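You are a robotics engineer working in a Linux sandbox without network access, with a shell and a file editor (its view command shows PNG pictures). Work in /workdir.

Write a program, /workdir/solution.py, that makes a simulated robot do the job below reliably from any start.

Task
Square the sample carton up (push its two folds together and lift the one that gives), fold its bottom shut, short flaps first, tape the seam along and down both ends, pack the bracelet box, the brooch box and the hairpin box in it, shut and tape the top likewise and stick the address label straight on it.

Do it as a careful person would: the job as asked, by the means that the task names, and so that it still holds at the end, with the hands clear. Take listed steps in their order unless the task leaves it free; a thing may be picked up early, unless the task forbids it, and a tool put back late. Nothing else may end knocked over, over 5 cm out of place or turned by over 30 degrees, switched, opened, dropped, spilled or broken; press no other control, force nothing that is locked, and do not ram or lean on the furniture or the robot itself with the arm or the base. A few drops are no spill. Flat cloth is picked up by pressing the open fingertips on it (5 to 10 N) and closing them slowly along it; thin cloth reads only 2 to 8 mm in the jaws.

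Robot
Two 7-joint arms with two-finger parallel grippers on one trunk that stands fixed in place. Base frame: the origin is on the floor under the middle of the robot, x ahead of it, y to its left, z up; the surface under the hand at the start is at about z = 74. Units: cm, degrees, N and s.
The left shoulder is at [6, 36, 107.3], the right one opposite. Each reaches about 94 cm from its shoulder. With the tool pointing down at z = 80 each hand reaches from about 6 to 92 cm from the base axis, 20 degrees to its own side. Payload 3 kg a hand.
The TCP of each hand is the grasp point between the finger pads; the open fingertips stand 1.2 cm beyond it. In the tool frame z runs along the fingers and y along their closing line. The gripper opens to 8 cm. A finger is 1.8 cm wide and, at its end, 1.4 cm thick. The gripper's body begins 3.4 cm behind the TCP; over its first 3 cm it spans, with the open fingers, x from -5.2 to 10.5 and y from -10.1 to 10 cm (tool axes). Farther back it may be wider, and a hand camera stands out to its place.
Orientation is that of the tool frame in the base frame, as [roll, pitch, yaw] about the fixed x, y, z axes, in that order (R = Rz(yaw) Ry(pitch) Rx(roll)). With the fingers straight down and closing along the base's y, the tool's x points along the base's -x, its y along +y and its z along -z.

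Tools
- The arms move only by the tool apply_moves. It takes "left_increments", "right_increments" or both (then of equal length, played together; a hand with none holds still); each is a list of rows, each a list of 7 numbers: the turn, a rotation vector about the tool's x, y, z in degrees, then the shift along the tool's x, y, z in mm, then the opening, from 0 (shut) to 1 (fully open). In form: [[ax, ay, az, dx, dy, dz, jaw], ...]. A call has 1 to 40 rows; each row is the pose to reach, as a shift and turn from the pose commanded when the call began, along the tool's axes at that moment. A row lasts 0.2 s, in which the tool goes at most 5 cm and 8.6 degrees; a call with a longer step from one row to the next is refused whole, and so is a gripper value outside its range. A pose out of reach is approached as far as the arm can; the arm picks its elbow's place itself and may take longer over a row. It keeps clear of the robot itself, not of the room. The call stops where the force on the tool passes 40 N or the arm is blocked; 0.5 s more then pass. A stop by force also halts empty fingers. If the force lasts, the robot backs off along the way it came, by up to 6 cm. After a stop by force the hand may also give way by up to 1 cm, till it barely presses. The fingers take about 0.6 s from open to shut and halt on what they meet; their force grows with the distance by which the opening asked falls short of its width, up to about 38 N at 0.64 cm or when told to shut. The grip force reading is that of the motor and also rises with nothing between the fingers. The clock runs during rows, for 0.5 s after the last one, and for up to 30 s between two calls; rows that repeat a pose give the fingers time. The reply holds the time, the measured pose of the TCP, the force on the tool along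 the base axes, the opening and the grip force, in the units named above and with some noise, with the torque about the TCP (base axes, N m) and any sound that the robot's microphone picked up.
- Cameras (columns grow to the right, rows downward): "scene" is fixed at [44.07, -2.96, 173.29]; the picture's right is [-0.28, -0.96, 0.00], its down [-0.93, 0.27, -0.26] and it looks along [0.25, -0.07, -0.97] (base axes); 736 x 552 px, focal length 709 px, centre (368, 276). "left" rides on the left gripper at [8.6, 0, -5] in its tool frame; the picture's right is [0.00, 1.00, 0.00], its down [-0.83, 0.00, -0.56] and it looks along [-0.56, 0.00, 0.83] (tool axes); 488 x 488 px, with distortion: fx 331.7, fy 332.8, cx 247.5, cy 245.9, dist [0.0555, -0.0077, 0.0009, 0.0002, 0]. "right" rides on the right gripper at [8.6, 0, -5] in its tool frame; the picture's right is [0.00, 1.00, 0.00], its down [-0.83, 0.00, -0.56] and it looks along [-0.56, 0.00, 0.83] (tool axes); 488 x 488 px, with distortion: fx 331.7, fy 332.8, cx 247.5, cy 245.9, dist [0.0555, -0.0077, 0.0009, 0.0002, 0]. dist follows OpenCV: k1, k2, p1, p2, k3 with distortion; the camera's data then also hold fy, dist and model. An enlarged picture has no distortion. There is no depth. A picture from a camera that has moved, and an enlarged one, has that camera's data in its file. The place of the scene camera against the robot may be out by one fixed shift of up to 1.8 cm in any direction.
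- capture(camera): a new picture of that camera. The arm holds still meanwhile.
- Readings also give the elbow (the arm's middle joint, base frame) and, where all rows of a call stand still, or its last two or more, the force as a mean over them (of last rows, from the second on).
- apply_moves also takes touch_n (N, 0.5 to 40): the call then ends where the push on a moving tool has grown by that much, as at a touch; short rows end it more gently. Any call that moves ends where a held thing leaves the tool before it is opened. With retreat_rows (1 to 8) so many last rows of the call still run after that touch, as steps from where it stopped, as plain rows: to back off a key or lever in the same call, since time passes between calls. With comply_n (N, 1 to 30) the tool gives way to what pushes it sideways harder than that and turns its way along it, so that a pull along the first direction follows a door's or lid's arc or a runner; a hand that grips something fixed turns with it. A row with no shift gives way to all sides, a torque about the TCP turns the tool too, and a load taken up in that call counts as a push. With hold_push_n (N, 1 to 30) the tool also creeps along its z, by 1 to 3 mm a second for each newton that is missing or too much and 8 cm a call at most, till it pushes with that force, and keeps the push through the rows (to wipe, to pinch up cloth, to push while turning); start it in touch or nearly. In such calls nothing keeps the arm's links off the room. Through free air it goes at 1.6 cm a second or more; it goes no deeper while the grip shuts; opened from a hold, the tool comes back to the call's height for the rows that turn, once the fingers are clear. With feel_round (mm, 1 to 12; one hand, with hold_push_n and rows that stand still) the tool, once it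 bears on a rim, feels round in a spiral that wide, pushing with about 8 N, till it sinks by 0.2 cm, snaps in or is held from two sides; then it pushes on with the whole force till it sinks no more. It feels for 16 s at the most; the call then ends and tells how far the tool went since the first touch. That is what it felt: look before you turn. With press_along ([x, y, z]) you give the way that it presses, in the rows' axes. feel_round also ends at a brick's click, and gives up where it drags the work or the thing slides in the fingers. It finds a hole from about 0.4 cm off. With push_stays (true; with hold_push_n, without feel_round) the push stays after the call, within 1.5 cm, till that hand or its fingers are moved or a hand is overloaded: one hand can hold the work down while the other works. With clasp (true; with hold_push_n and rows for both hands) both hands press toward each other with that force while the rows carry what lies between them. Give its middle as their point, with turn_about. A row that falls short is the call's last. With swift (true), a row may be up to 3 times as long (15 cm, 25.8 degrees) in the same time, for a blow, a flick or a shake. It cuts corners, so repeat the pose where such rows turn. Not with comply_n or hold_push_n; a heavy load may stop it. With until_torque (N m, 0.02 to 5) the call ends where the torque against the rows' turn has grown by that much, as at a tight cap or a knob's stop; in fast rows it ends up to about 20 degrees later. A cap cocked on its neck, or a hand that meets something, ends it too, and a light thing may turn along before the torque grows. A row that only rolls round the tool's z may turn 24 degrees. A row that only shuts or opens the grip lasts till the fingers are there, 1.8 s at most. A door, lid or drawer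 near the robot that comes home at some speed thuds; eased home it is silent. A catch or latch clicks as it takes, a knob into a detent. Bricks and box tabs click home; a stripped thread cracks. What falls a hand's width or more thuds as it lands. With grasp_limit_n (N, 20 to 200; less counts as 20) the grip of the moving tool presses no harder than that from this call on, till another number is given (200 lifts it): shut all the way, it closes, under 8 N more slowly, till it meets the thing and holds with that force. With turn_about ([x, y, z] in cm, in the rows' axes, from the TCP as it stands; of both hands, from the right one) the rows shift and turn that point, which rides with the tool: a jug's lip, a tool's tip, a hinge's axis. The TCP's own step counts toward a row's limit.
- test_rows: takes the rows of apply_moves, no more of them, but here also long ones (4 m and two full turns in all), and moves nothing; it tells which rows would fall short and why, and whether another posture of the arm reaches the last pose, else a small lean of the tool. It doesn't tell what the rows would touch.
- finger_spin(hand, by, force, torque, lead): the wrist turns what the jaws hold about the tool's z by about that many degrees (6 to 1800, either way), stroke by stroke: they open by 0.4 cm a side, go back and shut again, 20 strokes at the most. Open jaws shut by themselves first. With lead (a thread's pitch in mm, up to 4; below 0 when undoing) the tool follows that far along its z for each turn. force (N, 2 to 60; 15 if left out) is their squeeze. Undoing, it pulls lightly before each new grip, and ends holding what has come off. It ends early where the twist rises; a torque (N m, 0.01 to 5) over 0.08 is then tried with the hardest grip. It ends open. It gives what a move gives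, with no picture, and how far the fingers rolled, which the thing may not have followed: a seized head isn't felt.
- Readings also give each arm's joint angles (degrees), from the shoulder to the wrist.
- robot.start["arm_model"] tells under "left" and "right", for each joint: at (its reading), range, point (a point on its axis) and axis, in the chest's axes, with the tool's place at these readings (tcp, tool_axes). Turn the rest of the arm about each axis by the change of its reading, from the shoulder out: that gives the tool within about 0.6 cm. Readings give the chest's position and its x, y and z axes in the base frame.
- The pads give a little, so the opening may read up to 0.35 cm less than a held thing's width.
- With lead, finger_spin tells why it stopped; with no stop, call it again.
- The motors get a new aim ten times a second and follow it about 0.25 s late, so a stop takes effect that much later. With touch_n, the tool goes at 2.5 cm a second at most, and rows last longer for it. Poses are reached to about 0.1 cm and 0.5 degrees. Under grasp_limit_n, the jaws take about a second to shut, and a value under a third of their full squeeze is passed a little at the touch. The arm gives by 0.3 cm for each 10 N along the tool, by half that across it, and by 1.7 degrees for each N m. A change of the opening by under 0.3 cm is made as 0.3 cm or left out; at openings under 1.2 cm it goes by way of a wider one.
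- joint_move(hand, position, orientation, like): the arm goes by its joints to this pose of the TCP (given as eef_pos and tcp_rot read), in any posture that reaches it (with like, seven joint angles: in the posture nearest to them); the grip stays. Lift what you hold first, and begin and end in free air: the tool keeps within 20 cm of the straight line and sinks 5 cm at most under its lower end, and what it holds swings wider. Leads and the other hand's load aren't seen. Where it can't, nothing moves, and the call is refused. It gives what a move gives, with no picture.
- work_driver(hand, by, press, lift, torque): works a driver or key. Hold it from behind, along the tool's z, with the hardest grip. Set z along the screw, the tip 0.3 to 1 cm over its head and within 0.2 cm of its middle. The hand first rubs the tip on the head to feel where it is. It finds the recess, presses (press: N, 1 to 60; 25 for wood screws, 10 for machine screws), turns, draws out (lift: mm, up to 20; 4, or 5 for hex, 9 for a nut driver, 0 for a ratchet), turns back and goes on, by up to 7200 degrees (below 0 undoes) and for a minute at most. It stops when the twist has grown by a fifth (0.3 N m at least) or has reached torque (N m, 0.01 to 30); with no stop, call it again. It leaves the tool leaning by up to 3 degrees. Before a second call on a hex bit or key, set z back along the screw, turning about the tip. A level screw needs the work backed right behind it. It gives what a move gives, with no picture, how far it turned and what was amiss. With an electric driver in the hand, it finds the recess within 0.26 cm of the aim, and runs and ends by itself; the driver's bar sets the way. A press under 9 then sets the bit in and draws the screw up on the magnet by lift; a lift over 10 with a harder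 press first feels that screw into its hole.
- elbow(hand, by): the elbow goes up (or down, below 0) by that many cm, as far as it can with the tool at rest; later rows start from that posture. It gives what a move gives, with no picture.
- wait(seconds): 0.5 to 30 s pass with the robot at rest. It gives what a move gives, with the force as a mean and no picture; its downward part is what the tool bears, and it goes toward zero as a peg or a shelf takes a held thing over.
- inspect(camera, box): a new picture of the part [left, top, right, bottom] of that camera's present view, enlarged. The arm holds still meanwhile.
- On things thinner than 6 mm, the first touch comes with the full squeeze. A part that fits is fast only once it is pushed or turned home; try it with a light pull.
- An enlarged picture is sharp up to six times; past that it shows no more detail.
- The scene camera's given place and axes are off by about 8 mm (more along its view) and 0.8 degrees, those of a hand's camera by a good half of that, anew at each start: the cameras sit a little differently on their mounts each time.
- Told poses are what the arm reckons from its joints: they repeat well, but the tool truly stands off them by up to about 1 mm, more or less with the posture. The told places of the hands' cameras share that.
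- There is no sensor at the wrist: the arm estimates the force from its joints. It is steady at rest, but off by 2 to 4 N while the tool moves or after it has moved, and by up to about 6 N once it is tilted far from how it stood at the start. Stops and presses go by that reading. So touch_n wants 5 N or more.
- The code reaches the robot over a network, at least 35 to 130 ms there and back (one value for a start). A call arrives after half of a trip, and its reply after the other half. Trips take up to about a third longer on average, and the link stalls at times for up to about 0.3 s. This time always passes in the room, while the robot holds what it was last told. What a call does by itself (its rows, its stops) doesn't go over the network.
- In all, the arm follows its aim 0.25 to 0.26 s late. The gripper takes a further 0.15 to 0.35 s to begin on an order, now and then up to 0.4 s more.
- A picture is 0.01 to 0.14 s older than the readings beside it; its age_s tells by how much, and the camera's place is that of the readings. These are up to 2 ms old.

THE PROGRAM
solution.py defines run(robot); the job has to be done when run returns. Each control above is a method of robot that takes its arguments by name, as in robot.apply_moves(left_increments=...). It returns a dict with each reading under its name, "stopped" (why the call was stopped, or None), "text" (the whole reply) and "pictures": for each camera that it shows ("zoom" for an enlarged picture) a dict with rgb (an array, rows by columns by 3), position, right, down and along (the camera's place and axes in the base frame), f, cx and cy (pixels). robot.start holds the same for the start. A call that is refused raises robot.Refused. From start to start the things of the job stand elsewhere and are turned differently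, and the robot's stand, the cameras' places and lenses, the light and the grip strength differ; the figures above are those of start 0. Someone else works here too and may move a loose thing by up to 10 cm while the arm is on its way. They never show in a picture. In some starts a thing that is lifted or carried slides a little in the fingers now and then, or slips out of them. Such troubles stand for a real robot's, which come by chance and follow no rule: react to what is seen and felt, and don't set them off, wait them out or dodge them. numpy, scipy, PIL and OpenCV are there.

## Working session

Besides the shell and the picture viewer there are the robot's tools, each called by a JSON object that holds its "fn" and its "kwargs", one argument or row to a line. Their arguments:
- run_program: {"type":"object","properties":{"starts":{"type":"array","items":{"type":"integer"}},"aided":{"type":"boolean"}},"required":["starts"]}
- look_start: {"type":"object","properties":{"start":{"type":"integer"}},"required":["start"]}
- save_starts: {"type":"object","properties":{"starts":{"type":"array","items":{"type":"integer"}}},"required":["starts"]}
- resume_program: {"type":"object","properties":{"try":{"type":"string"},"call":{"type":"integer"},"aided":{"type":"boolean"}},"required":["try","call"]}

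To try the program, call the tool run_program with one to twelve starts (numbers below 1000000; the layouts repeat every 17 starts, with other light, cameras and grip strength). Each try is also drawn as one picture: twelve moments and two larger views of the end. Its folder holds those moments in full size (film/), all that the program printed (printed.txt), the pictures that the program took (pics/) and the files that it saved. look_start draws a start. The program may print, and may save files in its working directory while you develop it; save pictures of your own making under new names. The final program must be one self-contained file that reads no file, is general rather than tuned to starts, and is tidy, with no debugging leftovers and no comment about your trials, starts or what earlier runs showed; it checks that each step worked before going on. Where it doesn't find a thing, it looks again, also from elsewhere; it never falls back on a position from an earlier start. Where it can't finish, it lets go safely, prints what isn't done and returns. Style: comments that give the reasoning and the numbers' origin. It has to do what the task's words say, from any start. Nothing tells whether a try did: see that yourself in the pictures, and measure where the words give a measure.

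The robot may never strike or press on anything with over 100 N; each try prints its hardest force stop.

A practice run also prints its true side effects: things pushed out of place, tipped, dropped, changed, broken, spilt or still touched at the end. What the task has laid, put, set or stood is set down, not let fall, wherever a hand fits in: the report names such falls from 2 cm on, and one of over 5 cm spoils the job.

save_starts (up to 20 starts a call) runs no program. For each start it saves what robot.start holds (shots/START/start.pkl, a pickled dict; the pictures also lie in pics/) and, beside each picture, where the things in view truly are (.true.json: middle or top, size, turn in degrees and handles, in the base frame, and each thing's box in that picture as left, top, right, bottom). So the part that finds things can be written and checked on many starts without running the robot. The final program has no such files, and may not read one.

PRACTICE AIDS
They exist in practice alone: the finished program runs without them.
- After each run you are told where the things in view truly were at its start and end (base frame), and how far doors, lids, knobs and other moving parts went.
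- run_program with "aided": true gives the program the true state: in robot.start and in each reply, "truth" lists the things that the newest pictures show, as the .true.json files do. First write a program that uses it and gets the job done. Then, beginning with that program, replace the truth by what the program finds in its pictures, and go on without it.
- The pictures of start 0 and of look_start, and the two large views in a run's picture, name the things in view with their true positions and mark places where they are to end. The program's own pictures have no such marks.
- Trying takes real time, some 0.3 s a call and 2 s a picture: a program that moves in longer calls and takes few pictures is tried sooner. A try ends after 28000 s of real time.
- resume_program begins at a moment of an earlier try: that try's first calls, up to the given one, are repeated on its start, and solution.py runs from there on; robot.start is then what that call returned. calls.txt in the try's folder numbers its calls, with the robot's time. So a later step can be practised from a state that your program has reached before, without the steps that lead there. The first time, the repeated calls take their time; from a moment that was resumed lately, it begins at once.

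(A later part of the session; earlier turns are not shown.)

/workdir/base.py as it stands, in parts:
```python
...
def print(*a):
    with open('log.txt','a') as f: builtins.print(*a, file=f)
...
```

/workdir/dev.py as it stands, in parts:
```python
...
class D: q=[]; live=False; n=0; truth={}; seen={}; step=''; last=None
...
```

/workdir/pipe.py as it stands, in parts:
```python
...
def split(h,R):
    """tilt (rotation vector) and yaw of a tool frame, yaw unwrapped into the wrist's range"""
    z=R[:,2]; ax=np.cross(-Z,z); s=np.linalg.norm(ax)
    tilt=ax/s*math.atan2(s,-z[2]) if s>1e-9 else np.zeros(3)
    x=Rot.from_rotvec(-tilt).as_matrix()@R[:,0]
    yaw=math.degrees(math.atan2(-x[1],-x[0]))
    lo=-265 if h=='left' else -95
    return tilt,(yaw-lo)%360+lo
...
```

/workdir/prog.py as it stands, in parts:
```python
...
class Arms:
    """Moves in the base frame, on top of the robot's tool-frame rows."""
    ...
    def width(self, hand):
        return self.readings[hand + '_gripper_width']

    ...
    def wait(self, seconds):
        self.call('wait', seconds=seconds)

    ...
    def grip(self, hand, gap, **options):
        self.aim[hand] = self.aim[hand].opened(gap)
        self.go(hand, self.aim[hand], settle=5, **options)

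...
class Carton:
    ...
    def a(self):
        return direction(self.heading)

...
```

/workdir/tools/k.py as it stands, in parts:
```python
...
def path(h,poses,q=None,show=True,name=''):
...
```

```bash
cd /workdir && ls runs/100_start114; grep -n -m3 -A22 "^STEP 0" runs/100_start114/log.txt | cut -c1-200 | head -60; grep -n "crack" runs/*/log.txt | cut -c1-220
```

```text
calls.txt
cameras.pk
film
film.png
log.txt
looks
pics
printed.txt
solution.py
state0.pk
state1.pk
state10.pk
state11.pk
state12.pk
state13.pk
state14.pk
state15.pk
state16.pk
state17.pk
state18.pk
state19.pk
state2.pk
state20.pk
state3.pk
state4.pk
state5.pk
state6.pk
state7.pk
state8.pk
state9.pk
14:STEP 0 clear_workplace call 13
15-#14 j R[45.0 -45.0 108.0] F[2 -1 0] w8.0 q[-13 -26 -0 144 -0 62 -13] el139 
16-#15 j L[71.7 16.3 102.0] F[-1 -0 -0] w8.0 q[16 27 1 89 -0 65 -37] el132 
17-#16 a L[71.7 16.3 102.0] F[-1 -0 -0] w6.8 
18-#17 a L[71.6 16.3 87.3] F[-0 -1 1] w6.8 
19-   hairpin [71.6 16.3] 126 err[-0.0 0.1] -0.7 e0.71 c0.80 
20-#19 a L[71.7 16.2 79.8] F[-1 -0 -0] w6.8 
21-#20 a L[71.7 16.3 76.3] F[1 -2 2] w6.8 
22-#21 a L[71.7 16.3 76.3] F[1 -2 2] w4.1/20 
23-#22 a L[44.0 26.0 81.3] F[-1 -2 -0] w4.1/20 
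24-#  moved hairpin box [71.7 16.3 75.5] y-144 (#21) -> [44.0 26.0 80.6] y-90 t0
25-#23 a L[44.0 26.0 78.4] F[1 1 -1] w4.1/20 
26-#  moved hairpin box [44.0 26.0 80.6] y-90 (#22) -> [44.0 26.0 77.6] y-90 t0
27-#24 a L[44.0 26.0 76.3] F[-1 -1 1] w4.1/20 in row 10 (left hand): the force on the tool changed by as much as was asked; the commanded pose now l
28-#  moved hairpin box [44.0 26.0 77.6] y-90 (#23) -> [43.9 26.0 75.5] y-90 t0
29-#25 a L[44.0 25.9 76.2] F[0 -1 1] w6.8 
30-#26 a L[44.0 25.9 87.3] F[-1 0 -1] w6.8 
31-   hairpin [44.0 25.8] -179 err[0.0 -0.2] 1.0 e0.59 c0.80 
32-STEP 1 clear_workplace call 27
33-#28 a L[44.0 25.9 102.0] F[-2 0 0] w6.8 
34-#29 j L[67.3 -3.8 102.0] F[-0 -0 0] w6.8 q[30 36 4 74 -3 70 -125] el128 
35-#30 a L[67.3 -3.8 102.0] F[-1 -0 1] w7.4 
36-#31 a L[67.2 -3.8 87.5] F[-1 -0 1] w7.4 
runs/100_start114/log.txt:140:#129 a L[44.0 25.8 76.3] F[-1 -2 -1] w4.0/21  heard: crack
```

```bash
cd /workdir && for r in runs/{076,093,100}_*; do echo -n "$(basename $r) full=$(grep -oE 'w[0-9.]+/[0-9]+' $r/log.txt | awk -F/ '{if($2>m)m=$2}END{print m}'): "; awk '/^STEP/{s=$3} s=="pack"||s=="clear_workplace"' $r/log.txt | grep -oE 'w[3-5]\.[0-9]/[0-9]+' | uniq | tr '\n' ' ' | cut -c1-220; echo; done
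```

```text
076_start35 full=38: w4.3/18 w4.8/18 w4.8/17 w4.8/18 w5.0/18 w4.2/18 w4.7/17 w4.7/18 w4.7/17 w4.7/18 w4.7/17 w4.7/18 

076_start36 full=31: w4.9/18 w5.1/17 w5.1/18 w5.1/17 

076_start39 full=22: w4.9/22 w4.9/21 w5.1/22 w4.8/22 

076_start40 full=31: w5.1/18 w5.1/19 w4.9/19 w4.9/18 w5.1/18 

076_start44 full=35: w4.8/18 w4.3/19 w4.3/20 w4.3/19 w4.3/18 w5.0/19 w5.0/20 w5.0/19 w5.0/20 w5.0/19 w5.0/20 w4.2/19 w4.8/18 w4.8/19 w4.8/18 

076_start46 full=25: w4.9/19 w4.9/18 w4.9/19 w5.0/18 w5.0/19 w5.0/18 w5.0/19 w4.3/19 w4.3/18 w4.3/19 w4.3/18 w4.9/19 

093_start103 full=43: w4.3/20 w4.3/21 w4.9/17 w4.9/20 w5.0/19 w4.2/20 w4.2/19 w4.2/20 w4.9/20 w4.8/20 w4.8/19 w4.8/20 w4.9/20 

093_start104 full=39: w4.9/19 w4.9/18 w4.9/19 w5.1/19 w5.1/18 w4.3/18 w4.9/18 w4.9/19 w4.9/18 w4.9/19 

093_start107 full=38: w4.9/18 w5.1/18 w5.0/17 w4.3/19 w4.3/18 w4.3/19 w4.3/18 w4.9/18 

093_start108 full=38: w5.1/18 w4.9/18 w5.1/18 w5.0/17 w5.0/18 w5.0/17 w4.3/17 w4.9/18 

093_start110 full=37: w5.1/18 w5.1/17 w4.3/18 w4.3/17 w4.3/18 w4.9/18 w4.9/17 w5.0/21 w5.0/20 w5.0/21 w5.0/20 w4.3/21 w4.3/20 w4.3/21 w4.9/17 w4.9/18 

093_start113 full=32: w4.9/18 w4.9/19 w4.9/18 w5.1/18 w5.1/19 w5.1/18 w5.1/17 w5.1/18 w5.1/17 w4.3/18 w4.3/17 w4.9/18 

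093_start116 full=34: w5.1/19 w5.1/20 w5.1/19 w5.0/18 w5.0/19 w4.3/19 w4.9/20 w4.9/19 w4.9/20 

093_start117 full=39: w4.8/17 w4.8/18 w5.0/18 w5.0/17 

093_start118 full=27: w5.1/18 w4.9/18 w5.0/17 w5.0/18 w5.0/17 w5.0/18 w5.0/17 w4.3/17 w4.3/18 w4.3/17 w4.9/18 

100_start102 full=30: w5.1/18 w5.1/17 w5.1/18 w4.9/18 w4.9/17 w5.0/17 w5.0/18 w4.3/17 w4.3/16 w4.3/17 w4.9/18 w4.9/17 w4.9/18 

100_start105 full=36: w4.3/17 w4.2/19 w4.2/18 w5.0/18 w5.0/19 w4.9/20 w4.9/21 w4.9/20 w4.9/21 w4.2/20 w4.1/18 w4.1/17 w4.1/18 w4.9/21 w4.9/19 w4.1/19 w4.1/20 w4.1/19 w4.9/20 w4.9/21 w4.8/19 

100_start106 full=25: w5.1/18 w5.1/19 w4.9/18 w4.9/19 w4.9/18 w5.0/19 w5.0/18 w5.0/19 w5.0/18 w5.0/19 w4.2/18 w4.2/19 w4.2/18 w4.9/19 w4.9/18 w4.9/19 w4.8/18 

100_start109 full=44: w4.9/17 w4.9/21 w4.3/17 w5.0/20 w5.0/19 w5.0/20 w4.3/20 w4.9/17 

100_start111 full=32: w4.9/18 w4.9/17 w4.9/19 w4.9/17 w5.0/17 w5.0/18 w4.3/17 w4.3/18 w4.9/18 

100_start112 full=40: w4.9/19 w4.3/19 w4.3/20 w4.3/19 w5.1/18 w4.3/18 

100_start114 full=23: w4.1/20 w4.8/22 w4.8/21 w4.0/21 w4.8/19 w4.8/18 w3.9/22 w3.9/21 w3.9/22 w4.8/22 w4.8/23 

100_start115 full=42: w4.3/17 w4.3/18 w4.3/17 w5.1/20 w4.9/18 w4.9/19 w4.9/18 w5.0/19 w4.2/19 w4.2/18 w4.2/19 w4.2/18 w4.9/18 w4.9/17 
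```

```bash
cd /workdir && grep -n -E "^STEP|w[45]\.[0-9]/" runs/100_start109/log.txt | head -8 | cut -c1-150; grep -n -E "^STEP" runs/100_start114/log.txt | head -14; sed -n 134,142p runs/100_start114/log.txt | cut -c1-150
cat > solution.py <<'E'
import sys; sys.path.insert(0,'/workdir')
import dev
from prog import *
def run(robot):
    dev.D.live=True; a=Arms(robot); h='left'; W=4.4
    def show(t): print(t, a.width(h), a.readings[h+'_grip_force'], a.sounds)
    for pre,aim in ((0.35,-0.15),(0.35,-0.25),(0.35,-0.35),(0.35,-0.5),(0.35,-0.7),(2,-0.25),(2,-0.4),(0.35,-4.4)):
        a.grip(h,W+pre,grasp_limit_n=20); show('pre')
        a.grip(h,W+aim); show(f'  {pre} {aim}')
        a.wait(1); show('  later')
        a.grip(h,6.8)
E
```

```text
15:STEP 0 clear_workplace call 14
38:#35 a L[78.9 13.8 76.5] F[-1 0 0] w4.9/17 
39:#36 a L[52.0 22.0 81.5] F[1 0 -1] w4.9/21 
41:#37 a L[52.0 22.0 78.5] F[-1 -0 -1] w4.9/21 
43:#38 a L[52.0 22.0 76.5] F[0 -0 -0] w4.9/21 in row 10 (left hand): the force on the tool changed by as much as was asked; the commanded pose now l
48:STEP 1 clear_workplace call 41
56:#49 a L[53.8 -6.2 76.3] F[-1 -1 -1] w4.3/17 
57:#50 a L[64.0 22.0 79.3] F[0 0 0] w4.3/17 
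14:STEP 0 clear_workplace call 13
32:STEP 1 clear_workplace call 27
50:STEP 2 drag_flat call 41
92:STEP 3 open_tube call 81
132:STEP 4 clear_workplace call 121
150:STEP 5 open_tube call 135
170:STEP 6 stand_tube call 156
190:STEP 7 square_up call 172
217:STEP 8 crease_short_flaps call 197
230:STEP 9 tape_seam call 210
312:STEP 10 check_tape call 271
318:STEP 11 turn_over call 277
332:STEP 12 spread_long_flaps call 290
342:STEP 13 pack call 300
#123 j L[44.0 26.0 102.0] F[1 -2 -1] w8.0 q[16 -23 -1 151 -1 53 -165] el140 
#124 a L[44.0 26.0 102.0] F[1 -2 -1] w6.8 
#125 a L[44.0 26.0 87.3] F[-0 -0 -2] w6.8 
   hairpin [44.0 25.8] -0 err[0.0 -0.2] -0.1 e0.54 c0.79 
#127 a L[44.0 25.9 79.7] F[-4 0 0] w6.8 
#128 a L[44.0 25.8 76.3] F[-1 -2 -1] w6.8 
#129 a L[44.0 25.8 76.3] F[-1 -2 -1] w4.0/21  heard: crack
#130 a L[76.0 28.0 81.3] F[-2 1 0] w4.0/21 
#  moved hairpin box [44.0 25.8 75.5] y-90 (#129) -> [76.0 28.0 80.5] y-90 t0
```

{"fn": "resume_program", "kwargs": {
  "try": "100_start114",
  "call": 20
}}

```text
start 114: the program ran to its end; ended at 111 s after 32 calls; force stops 0; side effects: none; picture: runs/101_start114/film.png
truly, at the start (base frame, cm): sample carton middle [63.1, -24.3, 74.2], turned -62.0 degrees; bracelet box middle [67.3, -3.8, 75.6], turned -69.0 degrees; sample carton inside top [59.4, -26.3, 81.8], turned -62.0 degrees; brooch box middle [59.4, 14.4, 75.8], turned -2.0 degrees; hairpin box middle [71.6, 16.2, 75.5], turned -143.0 degrees; address label middle [88.0, 6.0, 81.5], turned -62.0 degrees; sample carton back bottom flap middle [62.6, -41.6, 75.1], turned to 0.0 degrees (shut 90.0, open 0.0); sample carton front bottom flap middle [55.5, -28.4, 74.2], turned to 0.0 degrees (shut 90.0, open 0.0); sample carton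 back wall middle [70.2, -37.5, 75.1], turned to 178.0 degrees (shut 90.0, open 0.0); sample carton left bottom flap middle [54.2, -25.1, 74.8], turned to 0.0 degrees (shut 90.0, open 0.0); sample carton left wall middle [61.4, -21.2, 74.8], turned to 2.0 degrees (shut 90.0, open 0.0); sample carton back top flap middle [77.8, -33.4, 75.1], turned to 0.0 degrees (shut 90.0, open 0.0); sample carton front top flap middle [70.7, -20.2, 74.2], turned to 0.0 degrees (shut 90.0, open 0.0); sample carton left top flap middle [68.7, -17.3, 74.8], turned to 0.0 degrees (shut 90.0, open 0.0); label feeder middle [90.3, 7.2, 77.7], turned -62.0 degrees; blue tape gun middle [76.6, -56.6, 76.9], turned 18.0 degrees
truly, at the end (base frame, cm): sample carton middle [63.1, -24.3, 74.2], turned -62.0 degrees; bracelet box middle [67.3, -3.8, 75.6], turned -69.0 degrees; sample carton inside top [59.4, -26.3, 81.8], turned -62.0 degrees; brooch box middle [59.4, 14.4, 75.8], turned -2.0 degrees; hairpin box middle [71.7, 16.3, 75.5], turned -144.0 degrees; address label middle [88.0, 6.0, 81.5], turned -62.0 degrees; label feeder middle [90.3, 7.2, 77.7], turned -62.0 degrees; sample carton left top flap middle [68.7, -17.3, 74.8], turned to 0.0 degrees (shut 90.0, open 0.0); sample carton front top flap middle [70.7, -20.2, 74.2], turned to 0.0 degrees (shut 90.0, open 0.0); sample carton back bottom flap middle [62.6, -41.6, 75.1], turned to 0.0 degrees (shut 90.0, open 0.0); sample carton left wall middle [61.4, -21.2, 74.8], turned to 2.0 degrees (shut 90.0, open 0.0); sample carton front bottom flap middle [55.5, -28.4, 74.2], turned to 0.0 degrees (shut 90.0, open 0.0); sample carton left bottom flap middle [54.2, -25.1, 74.8], turned to 0.0 degrees (shut 90.0, open 0.0);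 sample carton back wall middle [70.2, -37.5, 75.1], turned to 178.0 degrees (shut 90.0, open 0.0)
truly, parts that move: sample carton back bottom flap turns from 90 (shut) to 0 (open) degrees: 0 at the start, 0 to 0 on the way, 0 at the end; sample carton front bottom flap turns from 90 (shut) to 0 (open) degrees: 0 at the start, 0 to 0 on the way, 0 at the end; sample carton back wall turns from 90 (shut) to 0 (open) degrees: 178 at the start, 178 to 178 on the way, 178 at the end; sample carton left bottom flap turns from 90 (shut) to 0 (open) degrees: 0 at the start, 0 to 0 on the way, 0 at the end; sample carton left wall turns from 90 (shut) to 0 (open) degrees: 2 at the start, 2 to 2 on the way, 2 at the end; sample carton back top flap turns from 90 (shut) to 0 (open) degrees: 0 at the start, 0 to 0 on the way, 0 at the end; sample carton front top flap turns from 90 (shut) to 0 (open) degrees: 0 at the start, 0 to 0 on the way, 0 at the end; sample carton left top flap turns from 90 (shut) to 0 (open) degrees: 0 at the start, 0 to 0 on the way, 0 at the end
pre 4.8 0.1 []
  0.35 -0.15 4.37 4.2 []
  later 4.37 3.3 []
pre 4.77 0.0 []
  0.35 -0.25 4.36 4.5 []
  later 4.36 3.9 []
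pre 4.76 0.2 []
  0.35 -0.35 4.34 8.8 []
  later 4.34 8.0 []
pre 4.75 0.1 []
  0.35 -0.5 4.32 13.1 []
  later 4.32 13.0 []
pre 4.72 0.1 []
  0.35 -0.7 4.28 16.7 []
  later 4.28 16.9 []
pre 6.38 0.0 []
  2 -0.25 4.36 3.8 []
  later 4.36 3.4 []
pre 6.45 0.1 []
  2 -0.4 4.32 8.7 []
  later 4.32 8.3 []
pre 4.71 0.1 []
  0.35 -4.4 4.08 19.8 []
  later 4.08 20.1 []
```

```bash
cd /workdir && sed -n 52,57p runs/100_start109/log.txt | cut -c1-120; cat > solution.py <<'E'
import sys; sys.path.insert(0,'/workdir')
import dev
from prog import *
def run(robot):
    dev.D.live=True; a=Arms(robot); h='left'; W=4.4
    def show(t): print(t, a.width(h), a.readings[h+'_grip_force'], a.sounds)
    for pre,aim in ((0.35,-0.25),(0.35,-0.35),(0.35,-0.5),(0.35,-0.7),(2.4,-0.5),(2.4,-0.7),(2.4,-0.7),(2.4,-4.4)):
        a.grip(h,W+pre,grasp_limit_n=20)
        a.grip(h,W+aim); show(f'  {pre} {aim}')
        a.wait(1); show('  later')
        a.grip(h,6.8)
E
```

```text
#45 a L[53.8 -6.0 87.3] F[-0 -1 -1] w6.7 
   hairpin [53.8 -6.1] 156 err[0.0 -0.0] 0.1 e0.68 c0.79 
#47 a L[53.8 -6.2 79.8] F[1 -1 -0] w6.7 
#48 a L[53.8 -6.2 76.3] F[-1 -0 0] w6.7 
#49 a L[53.8 -6.2 76.3] F[-1 -1 -1] w4.3/17 
#50 a L[64.0 22.0 79.3] F[0 0 0] w4.3/17 
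```

{"fn": "resume_program", "kwargs": {
  "try": "100_start109",
  "call": 48
}}

```text
start 109: the program ran to its end; ended at 180 s after 32 calls; force stops 0; side effects: none; picture: runs/102_start109/film.png
truly, at the start (base frame, cm): sample carton middle [76.2, -26.4, 74.2], turned -102.0 degrees; bracelet box middle [76.1, 2.2, 75.6], turned -4.0 degrees; sample carton inside top [72.1, -25.5, 81.8], turned -102.0 degrees; brooch box middle [81.3, 18.9, 75.8], turned 95.0 degrees; hairpin box middle [53.8, -6.1, 75.5], turned -114.0 degrees; address label middle [89.1, 1.3, 81.5], turned -115.0 degrees; sample carton back bottom flap middle [64.5, -39.2, 75.1], turned to 0.0 degrees (shut 90.0, open 0.0); sample carton back wall middle [72.9, -41.1, 75.1], turned to 178.0 degrees (shut 90.0, open 0.0); sample carton front bottom flap middle [67.7, -24.6, 74.2], turned to 0.0 degrees (shut 90.0, open 0.0); sample carton left bottom flap middle [68.9, -21.2, 74.8], turned to 0.0 degrees (shut 90.0, open 0.0); sample carton left wall middle [76.9, -23.0, 74.8], turned to 2.0 degrees (shut 90.0, open 0.0); sample carton back top flap middle [81.4, -42.9, 75.1], turned to 0.0 degrees (shut 90.0, open 0.0); blue tape gun middle [73.5, -59.8, 76.9], turned 5.0 degrees; sample carton front top flap middle [84.6, -28.3, 74.2], turned to 0.0 degrees (shut 90.0, open 0.0); sample carton left top flap middle [85.0, -24.8, 74.8], turned to 0.0 degrees (shut 90.0, open 0.0); label feeder middle [91.5, 0.2, 77.7], turned -115.0 degrees
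truly, at the end (base frame, cm): sample carton middle [76.2, -26.4, 74.2], turned -102.0 degrees; bracelet box middle [50.0, 22.0, 75.6], turned -90.0 degrees; sample carton inside top [72.1, -25.5, 81.8], turned -102.0 degrees; brooch box middle [81.4, 19.6, 75.8], turned 87.0 degrees; hairpin box middle [53.8, -6.2, 75.5], turned -114.0 degrees; address label middle [89.1, 1.3, 81.5], turned -115.0 degrees; sample carton left bottom flap middle [68.9, -21.2, 74.8], turned to 0.0 degrees (shut 90.0, open 0.0); sample carton front bottom flap middle [67.7, -24.6, 74.2], turned to 0.0 degrees (shut 90.0, open 0.0); sample carton left wall middle [76.9, -23.0, 74.8], turned to 2.0 degrees (shut 90.0, open 0.0); sample carton back bottom flap middle [64.5, -39.2, 75.1], turned to 0.0 degrees (shut 90.0, open 0.0); sample carton left top flap middle [85.0, -24.8, 74.8], turned to 0.0 degrees (shut 90.0, open 0.0); sample carton front top flap middle [84.6, -28.3, 74.2], turned to 0.0 degrees (shut 90.0, open 0.0); sample carton right bottom flap middle [64.1, -42.7, 74.4], turned to -0.0 degrees (shut 90.0, open 0.0); label feeder middle [91.5, 0.2, 77.7], turned -115.0 degrees; sample carton back wall middle [72.9, -41.1, 75.1], turned to 178.0 degrees (shut 90.0, open 0.0)
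truly, parts that move: sample carton back bottom flap turns from 90 (shut) to 0 (open) degrees: 0 at the start, 0 to 0 on the way, 0 at the end; sample carton back wall turns from 90 (shut) to 0 (open) degrees: 178 at the start, 178 to 178 on the way, 178 at the end; sample carton front bottom flap turns from 90 (shut) to 0 (open) degrees: 0 at the start, 0 to 0 on the way, 0 at the end; sample carton left bottom flap turns from 90 (shut) to 0 (open) degrees: 0 at the start, 0 to 0 on the way, 0 at the end; sample carton left wall turns from 90 (shut) to 0 (open) degrees: 2 at the start, 2 to 2 on the way, 2 at the end; sample carton back top flap turns from 90 (shut) to 0 (open) degrees: 0 at the start, 0 to 0 on the way, 0 at the end; sample carton front top flap turns from 90 (shut) to 0 (open) degrees: 0 at the start, 0 to 0 on the way, 0 at the end; sample carton left top flap turns from 90 (shut) to 0 (open) degrees: 0 at the start, 0 to 0 on the way, 0 at the end
  0.35 -0.25 4.33 10.3 []
  later 4.33 10.2 []
  0.35 -0.35 4.33 14.4 []
  later 4.33 14.5 []
  0.35 -0.5 4.32 16.5 []
  later 4.32 16.7 []
  0.35 -0.7 4.32 18.0 []
  later 4.32 17.5 []
  2.4 -0.5 4.32 16.1 []
  later 4.32 17.1 []
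  2.4 -0.7 4.32 16.8 []
  later 4.32 16.8 []
  2.4 -0.7 4.32 16.8 []
  later 4.32 16.9 []
  2.4 -4.4 4.32 16.8 []
  later 4.32 16.7 []
```

```bash
cd /workdir && grep -n -B9 -A6 -m1 "passed its limit" runs/100_start112/log.txt | cut -c1-170; echo; grep -n -E "moved sample carton" runs/100_start115/log.txt | head -8 | cut -c1-150
```

```text
306-#258 j R[66.2 -36.5 107.3] F[2 -0 -1] w8.0 q[2 9 -2 106 0 64 -121] el137 
307-   carton upr [54.3 -16.1] h-59.2 sk93 l0 r0 n-77 f-74 err[0.4 -0.1] -0.2 e0.41 c0.00 
308-#260 a L[54.7 -12.0 105.3] F[1 2 0] w4.9 
309-#261 j L[43.2 26.0 105.4] F[1 0 1] w4.9 q[14 -28 0 149 0 58 15] el139 
310-#262 a L[43.2 26.0 105.4] F[1 0 1] w7.4 
311-#263 a L[43.2 26.0 87.5] F[-1 2 2] w7.4 
312-   bracelet [41.9 26.0] -0 err[-0.0 0.0] -0.0 e0.75 c0.87 
313-#265 a L[43.1 26.0 80.0] F[-0 1 2] w7.4 
314-#  moved bracelet box [41.9 26.0 75.6] y-90 (#264) -> [44.5 21.3 75.6] y-91 t0
315:#266 a L[43.1 26.0 78.4] F[0 1 1] w7.4 in row 6 (left hand): the force on the tool passed its limit at 40 N (the readings are from after the 
316-!! SETBACK #266 stopped in row 6 (left hand): the force on the tool passed its limit at 40 N (the readings are from after the stop); the commanded pose is n pack:1323
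317-#267 a L[43.1 26.0 78.4] F[1 1 1] w8.0 
318-#268 a L[43.1 26.0 82.4] F[1 1 0] w8.0 
319-#269 a L[43.1 25.9 110.0] F[1 1 -0] w8.0 
320-#270 a R[66.2 -36.5 107.3] F[2 -0 0] w8.0 
321-#271 a R[66.2 -36.5 110.0] F[2 -1 -0] w8.0 

104:#  moved sample carton [77.3 -28.1 74.2] y-157 (#35) -> [57.7 -18.3 74.2] y-93 t0
126:#  moved sample carton [57.6 -18.4 74.2] y-93 (#110) -> [56.9 -18.7 76.6] y-91 t12
128:#  moved sample carton [56.9 -18.7 76.6] y-91 (#111) -> [56.8 -17.7 78.6] y-92 t22
130:#  moved sample carton [56.8 -17.7 78.6] y-92 (#112) -> [48.5 -3.3 90.0] y-60 t88
132:#  moved sample carton [48.5 -3.3 90.0] y-60 (#113) -> [48.6 -3.1 86.4] y-60 t90
148:#  moved sample carton [48.6 -3.1 86.4] y-60 (#128) -> [51.1 -22.4 86.5] y-60 t90
151:#  moved sample carton [51.1 -22.4 86.5] y-60 (#130) -> [48.2 -18.8 86.4] y-60 t90
274:#  moved sample carton [49.0 -19.3 86.4] y-55 (#231) -> [60.9 -11.3 79.0] y-60 t90
```

```bash
cd /workdir && python3 - <<'E'
import re,glob,numpy as np
for f in sorted(glob.glob('runs/*/log.txt')):
    if int(f.split('/')[1][:3])<74: continue
    step=''
    for l in open(f):
        if l.startswith('STEP'): step=l.split()[2]
        m=re.match(r'#  moved (.*?) \[(.*?)\] y(\S+) \(#(\d+)\) -> \[(.*?)\] y(\S+)',l)
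        if m:
            a,b=(np.array(m[i].split(),float) for i in (2,5)); d=np.linalg.norm(a-b)
            own={'sample carton':('drag_flat','open_tube','stand_tube','square_up','slide_carton','make_room_at_label','turn_over'),'blue tape gun':('free_gun','right_gun')}.get(m[1],())
            if abs(a[2]-b[2])<.15 and d<12 and step not in own and (b[2]<77.2 or 'carton' in m[1] or 'feeder' in m[1]): print(f.split('/')[1],step,m[1],m[2],'->',m[5],f'd{d:.1f} yaw',m[3],m[6],'#'+m[4])
E
```

```text
075_start24 clear_workplace bracelet box 76.1 2.2 75.6 -> 72.8 8.3 75.6 d6.9 yaw -4 -4 #19
076_start39 clear_workplace bracelet box 71.6 7.7 75.6 -> 65.6 4.1 75.6 d7.0 yaw -147 -147 #19
082_start39 drop_test sample carton 48.4 -16.5 86.4 -> 44.5 -10.1 86.4 d7.5 yaw -58 -55 #321
084_start39  sample carton 48.8 -17.3 86.4 -> 44.5 -10.1 86.4 d8.4 yaw -57 -55 #303
085_start39  sample carton 48.8 -17.3 86.4 -> 44.5 -10.1 86.4 d8.4 yaw -57 -55 #303
085_start39 drop_test sample carton 49.5 -16.6 86.4 -> 45.0 -9.2 86.4 d8.7 yaw -57 -55 #419
092_start39 drop_test sample carton 49.1 -16.8 86.4 -> 46.7 -13.0 86.4 d4.5 yaw -57 -54 #666
092_start39 drop_test sample carton 49.3 -16.9 86.4 -> 45.9 -10.9 86.4 d6.9 yaw -57 -57 #787
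092_start39 drop_test sample carton 49.3 -17.0 86.4 -> 50.4 -18.6 86.4 d1.9 yaw -57 -54 #925
093_start103 make_room_at_label brooch box 52.4 -17.3 76.4 -> 41.9 -20.1 76.4 d10.9 yaw -131 -131 #393
093_start103 make_room_at_label hairpin box 56.3 -13.6 76.2 -> 45.8 -16.4 76.2 d10.9 yaw 42 43 #393
093_start104 make_room_at_label brooch box 53.5 -17.2 76.4 -> 44.6 -17.2 76.4 d8.9 yaw 47 47 #382
093_start104 make_room_at_label hairpin box 57.2 -13.6 76.2 -> 48.3 -13.6 76.2 d8.9 yaw 42 42 #382
093_start107 clear_workplace bracelet box 71.6 7.8 75.6 -> 65.6 4.4 75.6 d6.9 yaw -147 -147 #20
093_start110 free_gun sample carton 48.9 -18.6 86.4 -> 47.3 -16.5 86.4 d2.6 yaw -57 -49 #1270
093_start116 pack brooch box 70.0 29.9 75.8 -> 68.0 22.2 75.8 d8.0 yaw 0 1 #214
093_start116 pack brooch box 68.0 22.2 75.8 -> 67.5 20.3 75.8 d2.0 yaw 1 1 #215
093_start118 pack bracelet box 77.9 17.9 75.6 -> 71.7 15.5 75.6 d6.6 yaw 90 89 #277
093_start118 pack bracelet box 71.7 15.5 75.6 -> 68.9 14.4 75.6 d3.0 yaw 89 90 #278
093_start118 make_room_at_label brooch box 54.2 -16.6 76.4 -> 49.7 -24.3 76.4 d8.9 yaw 49 49 #393
093_start118 make_room_at_label hairpin box 57.8 -12.6 76.2 -> 53.3 -20.4 76.2 d9.0 yaw 43 43 #393
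098_start3 test hairpin box 69.7 8.7 75.5 -> 70.4 14.4 75.5 d5.7 yaw -90 -94 #17
098_start3 test hairpin box 70.4 14.4 75.5 -> 70.9 18.2 75.5 d3.8 yaw -94 -92 #18
098_start3 test bracelet box 73.6 -12.2 75.6 -> 67.3 -12.2 75.6 d6.3 yaw -14 -16 #56
098_start3 test brooch box 66.9 -11.3 75.8 -> 61.8 -11.1 75.8 d5.1 yaw -48 -25 #56
099_start4 tip_box brooch box 46.0 -0.3 76.6 -> 46.2 -2.0 76.5 d1.7 yaw -29 117 #62
100_start105 clear_workplace brooch box 63.6 -8.8 75.8 -> 65.2 -3.1 75.8 d5.9 yaw 126 127 #30
100_start105 make_room_at_label brooch box 55.5 -17.1 76.4 -> 53.7 -23.8 76.4 d6.9 yaw 48 48 #465
100_start105 make_room_at_label hairpin box 59.3 -13.3 76.2 -> 57.5 -19.9 76.2 d6.8 yaw -136 -136 #465
100_start109 clear_workplace bracelet box 76.1 2.2 75.6 -> 79.7 6.6 75.6 d5.7 yaw -4 -4 #17
100_start109 clear_workplace bracelet box 80.1 7.1 75.6 -> 78.6 11.8 75.6 d4.9 yaw -4 -5 #21
100_start109 make_room_at_label brooch box 54.2 -16.4 76.4 -> 52.2 -18.4 76.4 d2.8 yaw -131 -131 #391
100_start109 make_room_at_label hairpin box 58.0 -12.6 76.2 -> 55.9 -14.6 76.2 d2.9 yaw 42 43 #391
100_start112 pack bracelet box 41.9 26.0 75.6 -> 44.5 21.3 75.6 d5.4 yaw -90 -91 #264
100_start114 make_room_at_label brooch box 53.5 -16.9 76.4 -> 51.0 -18.3 76.4 d2.9 yaw 46 46 #448
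100_start114 make_room_at_label hairpin box 57.5 -13.3 76.2 -> 55.1 -14.7 76.2 d2.8 yaw -139 -139 #448
100_start115 clear_workplace hairpin box 83.0 20.6 75.5 -> 76.9 17.1 75.5 d7.0 yaw 166 166 #20
100_start115 tape_seam sample carton 61.0 -11.2 79.0 -> 52.8 -11.8 79.0 d8.2 yaw -59 -58 #326
100_start115 tape_seam brooch box 53.2 -17.4 76.4 -> 44.8 -18.2 76.4 d8.4 yaw 45 46 #326
100_start115 tape_seam hairpin box 56.8 -13.8 76.2 -> 48.4 -14.6 76.2 d8.4 yaw -139 -138 #326
100_start115 slide_carton brooch box 44.3 -18.7 76.4 -> 45.9 -21.1 76.4 d2.9 yaw 44 41 #373
100_start115 slide_carton hairpin box 48.0 -15.2 76.2 -> 49.7 -17.7 76.2 d3.0 yaw -140 -142 #373
```

```bash
cd /workdir && awk '/^STEP/{s=$2} s>=14 && s<=17' runs/100_start115/log.txt | grep -n "" | sed -n 1,70p | cut -c1-190
```

```text
1:STEP 14 pack call 289
2:#290 j R[66.5 -36.4 107.3] F[-1 0 -2] w8.0 q[1 10 -1 106 0 65 -120] el137 
3:   carton upr [54.6 -15.7] h-60.1 sk93 l0 r0 n-74 f-73 err[0.3 0.0] -0.1 e0.51 c0.00 
4:#292 a L[55.1 -11.9 105.3] F[-1 -0 -0] w4.9 
5:#293 j L[73.3 22.0 105.3] F[0 -2 0] w4.9 q[16 26 -5 85 2 69 11] el132 
6:#294 a L[73.3 22.0 105.3] F[0 -2 0] w7.3 
7:#295 a L[73.3 22.0 87.5] F[0 -0 1] w7.3 
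8:   bracelet [72.0 22.0] -180 err[0.1 0.1] 0.2 e0.76 c0.88 
9:#297 a L[73.3 21.9 80.0] F[-0 -1 1] w7.3 
10:#298 a L[73.3 22.0 76.5] F[-1 -0 1] w7.3 
11:#299 a L[73.2 21.9 76.5] F[0 -0 -1] w4.9/18 
12:#300 a L[55.7 -15.0 95.0] F[-1 0 -1] w4.9/18 
13:#  moved bracelet box [71.9 21.9 75.6] y-90 (#299) -> [54.6 -15.6 94.0] y-60 t0
14:#301 a L[55.7 -15.0 95.0] F[-1 1 -1] w4.9/18 
15:   carton upr [54.6 -15.5] h-60.0 sk93 l0 r0 n-74 f-73 err[0.2 0.1] 0.0 e0.35 c0.00 
16:#304 a L[55.7 -14.9 85.0] F[-0 -2 1] w4.9/18 
17:#  moved bracelet box [54.5 -15.7 94.1] y-60 (#303) -> [54.5 -15.6 84.1] y-60 t0
18:#305 a L[55.7 -14.9 81.0] F[-1 1 1] w4.9/17 
19:#  moved bracelet box [54.5 -15.6 84.1] y-60 (#304) -> [54.5 -15.6 80.0] y-60 t0
20:#306 a L[55.7 -14.9 81.0] F[-1 1 1] w5.5 
21:#307 a L[55.7 -14.9 100.0] F[-0 -0 1] w5.5 
22:   packed True bracelet -0.1 -0.1 79.8 90 3
23:STEP 15 crease_short_flaps call 308
24:#309 a L[55.7 -14.9 103.7] F[-1 -2 -0] w5.5 
25:#310 j L[45.7 -0.1 103.8] F[-1 -0 1] w5.5 q[41 -3 1 130 4 46 58] el139 
26:#311 j R[63.5 -30.9 103.8] F[1 0 -1] w8.0 q[-4 9 8 112 7 63 -42] el137 
27:#312 a L[45.7 -0.1 88.0] F[-2 -1 -1] w8.0 R[63.5 -31.0 88.0] F[0 0 -0] w8.0 
28:#313 a L[48.2 -4.5 85.8] F[-3 4 2] w7.9 R[60.9 -26.6 85.9] F[-0 -4 3] w7.9 
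29:#314 a L[48.4 -4.7 81.9] F[0 -4 6] w8.0 R[60.9 -26.3 81.8] F[-1 -0 6] w8.0 
30:#315 a L[48.9 -5.9 81.7] F[1 -5 1] w2.7 R[60.1 -25.0 81.5] F[-1 6 0] w2.7 
31:#316 w L[48.9 -5.9 81.7] F[1 -4 2] w2.7 R[60.1 -25.1 81.5] F[-1 6 0] w2.7 
32:#317 a L[48.3 -4.5 81.7] F[-0 -4 2] w8.0 R[60.9 -26.5 81.6] F[-1 3 3] w8.0 
33:#318 a L[48.2 -4.6 89.7] F[-1 -1 -0] w8.0 R[61.0 -26.5 89.8] F[-1 2 -1] w8.0 
34:#319 a L[48.2 -4.5 104.0] F[-1 -2 1] w8.0 R[60.9 -26.6 104.0] F[-0 1 1] w8.0 
35:#320 j R[61.1 -26.8 104.0] F[0 0 1] w8.0 q[-5 4 14 119 -1 57 -110] el138 
36:#321 j L[48.0 -4.2 104.0] F[-1 -1 2] w8.0 q[37 8 7 114 -1 59 -16] el137 
37:   carton upr [54.7 -15.5] h-59.0 sk93 l97 r94 n-74 f-73 err[0.1 0.1] -0.0 e0.47 c0.00 true 97 95
38:STEP 16 tape_seam call 323
39:#324 j R[42.1 -29.5 101.8] F[-1 2 -0] w8.0 q[-5 -38 16 167 31 35 -44] el137 
40:#325 j L[68.0 -5.0 101.8] F[-1 -2 -1] w8.0 q[19 52 20 49 3 90 -117] el121 
41:#326 a L[70.1 -6.3 83.4] F[-1 -2 0] w8.0 R[42.2 -29.4 83.4] F[-1 1 0] w8.0 
42:#327 a L[57.2 -14.0 85.5] F[0 -2 0] w8.0 R[55.1 -21.6 85.9] F[2 2 15] w8.0 
43:#  moved sample carton [61.0 -11.2 79.0] y-59 (#326) -> [52.8 -11.8 79.0] y-58 t90
44:#  moved bracelet box [54.6 -15.5 79.8] y-59 (#326) -> [46.0 -16.1 79.7] y-57 t3
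45:#  moved brooch box [53.2 -17.4 76.4] y45 (#326) -> [44.8 -18.2 76.4] y46 t3
46:#  moved hairpin box [56.8 -13.8 76.2] y-139 (#326) -> [48.4 -14.6 76.2] y-138 t0
47:#328 a L[57.2 -14.0 85.0] F[-1 -1 1] w8.0 R[55.1 -21.6 85.6] F[3 4 16] w8.0 
48:#329 w L[57.2 -14.0 85.0] F[-1 -1 1] w8.0 R[55.1 -21.6 85.5] F[3 4 14] w8.0 
49:#330 a L[62.4 -10.9 95.2] F[-0 -1 -1] w8.0 
50:#331 a L[62.4 -10.8 101.8] F[-2 -1 -1] w8.0 
51:#332 j L[55.2 -6.4 101.8] F[-2 -2 1] w8.0 q[48 13 -9 116 15 33 -30] el136 
52:#333 a L[55.2 -6.3 94.1] F[-1 0 -0] w3.5 
53:#334 a L[51.8 -8.5 87.8] F[-0 1 -0] w3.5 in row 16 (left hand): the force on the tool passed its limit at 48 N (the readings are from after the
54:!! SETBACK #334 stopped in row 16 (left hand): the force on the tool passed its limit at 48 N (the readings are from after the stop); the commanded pose is  tape_seam:1788 shut_long_flaps
55:#335 a L[51.8 -8.4 87.9] F[-1 -0 -1] w5.5 
56:#336 a L[51.1 -7.3 91.7] F[1 -0 1] w5.5 
57:#337 a L[51.0 -7.2 110.1] F[-1 -1 -0] w5.5 
58:#338 a R[55.1 -21.7 85.7] F[1 2 9] w8.0 
59:#339 a R[53.0 -22.9 88.6] F[-2 1 0] w8.0 
60:#340 a R[53.6 -22.4 110.5] F[1 1 1] w8.0 
61:#341 j R[59.0 -41.0 122.0] F[-2 2 1] w8.0 q[-1 -5 -4 103 -0 83 -120] el140 
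62:#342 j L[59.0 3.0 122.0] F[-0 -1 1] w5.5 q[31 12 1 80 0 87 -83] el136 
63:#343 a L[59.0 3.0 122.0] F[-0 -1 1] w8.0 
64:#346 j R[54.0 -61.0 114.0] F[-0 2 0] w8.0 q[-17 -3 -10 112 -0 71 73] el139 
65:#347 j L[54.0 23.0 114.0] F[-1 -1 -0] w8.0 q[-10 -12 23 120 5 71 111] el140 
66:#350 j R[72.0 -57.0 112.1] F[-2 -1 1] w8.0 q[-19 19 0 88 3 63 26] el134 
67:#351 j L[72.0 19.0 112.0] F[-0 -0 1] w8.0 q[21 17 -7 92 -0 62 60] el135 
68:#354 j R[54.0 -55.0 114.0] F[-1 1 0] w8.0 q[-22 -16 -1 130 8 51 -53] el140 
69:#355 j L[54.0 17.0 114.0] F[0 -0 -1] w8.0 q[25 -16 -1 130 -9 51 2] el140 
70:#358 j R[64.0 -65.0 110.0] F[-0 -1 2] w8.0 q[-29 17 3 92 -1 72 -141] el135 
```

```bash
cd /workdir && awk '/^STEP/{s=$2} s==16' runs/100_start115/log.txt | grep -E "carton|SETBACK" | sed -n 1,12p | cut -c1-170; ls runs/100_start115/looks | sed -n 20,50p | tr '\n' ' '; grep -n -E "^ *(32[4-9]|330)\b" runs/100_start115/calls.txt | cut -c1-200; for r in runs/{093,100}_*; do awk '/^STEP/{s=$3; n=0} s=="tape_seam"{n++; if(n<8 && /^#[0-9]+ a L.* R/) o=o" | "$4" "$5" "$6" "$7" "$8" "$9" "$10} END{print o}' $r/log.txt >/dev/null; done
```

```text
#  moved sample carton [61.0 -11.2 79.0] y-59 (#326) -> [52.8 -11.8 79.0] y-58 t90
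!! SETBACK #334 stopped in row 16 (left hand): the force on the tool passed its limit at 48 N (the readings are from after the stop); the commanded pose is  tape_seam:178
   carton upr [46.6 -16.4] h-57.5 sk93 l97 r94 n31 f34 err[0.2 0.2] -0.5 e0.39 c0.00 true 40 -41
   carton upr [46.6 -16.4] h-57.5 sk93 l97 r94 n31 f34 err[0.2 0.2] -0.5 e0.39 c0.00 true 40 -41
0193_gunturn.pkl 0204_gunslide.pkl 0221_gun.pkl 0227_carton.pkl 0240_carton.pkl 0252_carton.pkl 0254_carton.pkl 0258_box.pkl 0265_carton.pkl 0270_packed.pkl 0272_carton.pkl 0277_box.pkl 0284_carton.pkl 0289_packed.pkl 0291_carton.pkl 0296_box.pkl 0303_carton.pkl 0308_packed.pkl 0323_carton.pkl 0365_carton.pkl 0365_stock.pkl 0369_carton.pkl 0380_carton.pkl 0384_carton.pkl 0395_carton.pkl 0399_carton.pkl 0410_carton.pkl 0414_carton.pkl 0425_carton.pkl 0429_carton.pkl 0440_carton.pkl 324:324 762.8 s joint_move
325:325 766.0 s joint_move
326:326 768.1 s apply_moves
327:327 775.5 s apply_moves
328:328 776.5 s apply_moves
329:329 785.0 s wait
330:330 788.0 s apply_moves
```

```bash
cd /workdir && grep -h -B5 -A3 "SETBACK.*crease" runs/100_start105/log.txt runs/093_start110/log.txt | cut -c1-260; grep -B3 -A6 "passed its limit" runs/100_start114/log.txt | cut -c1-200 | head -30
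```

```text
#337 j R[64.6 -30.1 103.8] F[-0 1 1] w8.0 q[-8 11 13 109 6 64 -41] el137 
#338 a L[46.5 0.5 88.0] F[0 1 -0] w7.9 R[64.5 -30.1 88.0] F[-0 1 -0] w8.0 
#339 a L[49.1 -3.8 85.9] F[-3 6 3] w7.9 R[62.0 -25.8 85.9] F[2 -4 2] w7.9 
#340 a L[49.2 -4.0 81.9] F[1 -1 6] w8.0 R[61.8 -25.5 81.8] F[-0 0 4] w8.0 
#341 a L[50.0 -5.5 82.0] F[3 -1 -1] w3.9 R[61.0 -24.1 81.6] F[-2 4 1] w2.5 in row 3 (right hand): the held thing left the tool; the commanded pose is now the measured one
!! SETBACK #341 stopped in row 3 (right hand): the held thing left the tool; the commanded pose is now the measured one crease_short_flaps:1548 follow:1541
#342 a L[50.0 -5.6 82.1] F[1 1 3] w5.8 
#343 a L[49.5 -4.8 85.7] F[-1 1 -3] w5.8 
#344 a L[49.6 -5.0 109.9] F[-1 1 -1] w5.8 
--
#1542 j R[62.9 -31.1 103.8] F[1 0 3] w8.0 q[-3 8 6 113 7 63 -42] el138 
#1543 a L[45.5 -0.2 88.0] F[-0 1 2] w8.0 R[62.8 -31.2 88.0] F[-1 -1 2] w8.0 
#1544 a L[48.0 -4.5 85.8] F[-3 6 4] w7.9 R[60.4 -26.8 86.0] F[2 -5 6] w7.9 
#1545 a L[48.1 -4.8 81.9] F[-0 -0 5] w8.0 R[60.3 -26.5 81.8] F[-1 2 6] w8.0 
#1546 a L[48.8 -6.1 81.8] F[3 -1 -0] w2.6 R[59.4 -25.1 81.7] F[-1 2 1] w2.7 in row 3 (right hand): the held thing left the tool; the commanded pose is now the measured one
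!! SETBACK #1546 stopped in row 3 (right hand): the held thing left the tool; the commanded pose is now the measured one crease_short_flaps:1455 follow:1448
#1547 a L[48.8 -6.2 81.8] F[3 1 2] w4.7 
#1548 a L[48.4 -5.4 85.6] F[-0 -1 -1] w4.7 
#1549 a L[48.5 -5.5 110.0] F[1 0 -0] w4.7 
#87 j L[57.0 -2.4 100.0] F[-1 -1 0] w8.0 q[37 19 0 104 -0 57 -51] el134 
#88 j R[58.5 -45.0 100.0] F[0 0 1] w8.0 q[1 2 -11 127 1 51 78] el138 
#89 a L[56.9 -2.4 79.2] F[-1 -1 0] w4.8 R[58.6 -45.0 80.0] F[2 -1 1] w4.8 
#90 a L[56.9 -2.4 75.3] F[-1 -1 -1] w4.8 R[58.5 -44.9 76.1] F[2 -2 1] w4.8 in row 4 (left hand): the force on the tool passed its limit at 40 N (the readings are from after the 
!! SETBACK #90 stopped in row 4 (left hand): the force on the tool passed its limit at 40 N (the readings are from after the stop); the commanded pose is n open_tube:1392 move:228
#91 a L[56.9 -2.4 75.3] F[-1 -1 -0] w6.8 
#92 a L[56.9 -2.4 79.3] F[-2 1 -1] w6.8 
#93 a L[56.9 -2.4 110.0] F[1 -1 -1] w6.8 
#94 a R[58.5 -45.0 76.1] F[2 -1 0] w6.8 
#95 a R[58.6 -45.0 80.2] F[1 -1 -1] w6.8 
#96 a R[58.5 -45.0 110.0] F[1 -2 0] w6.8 
```

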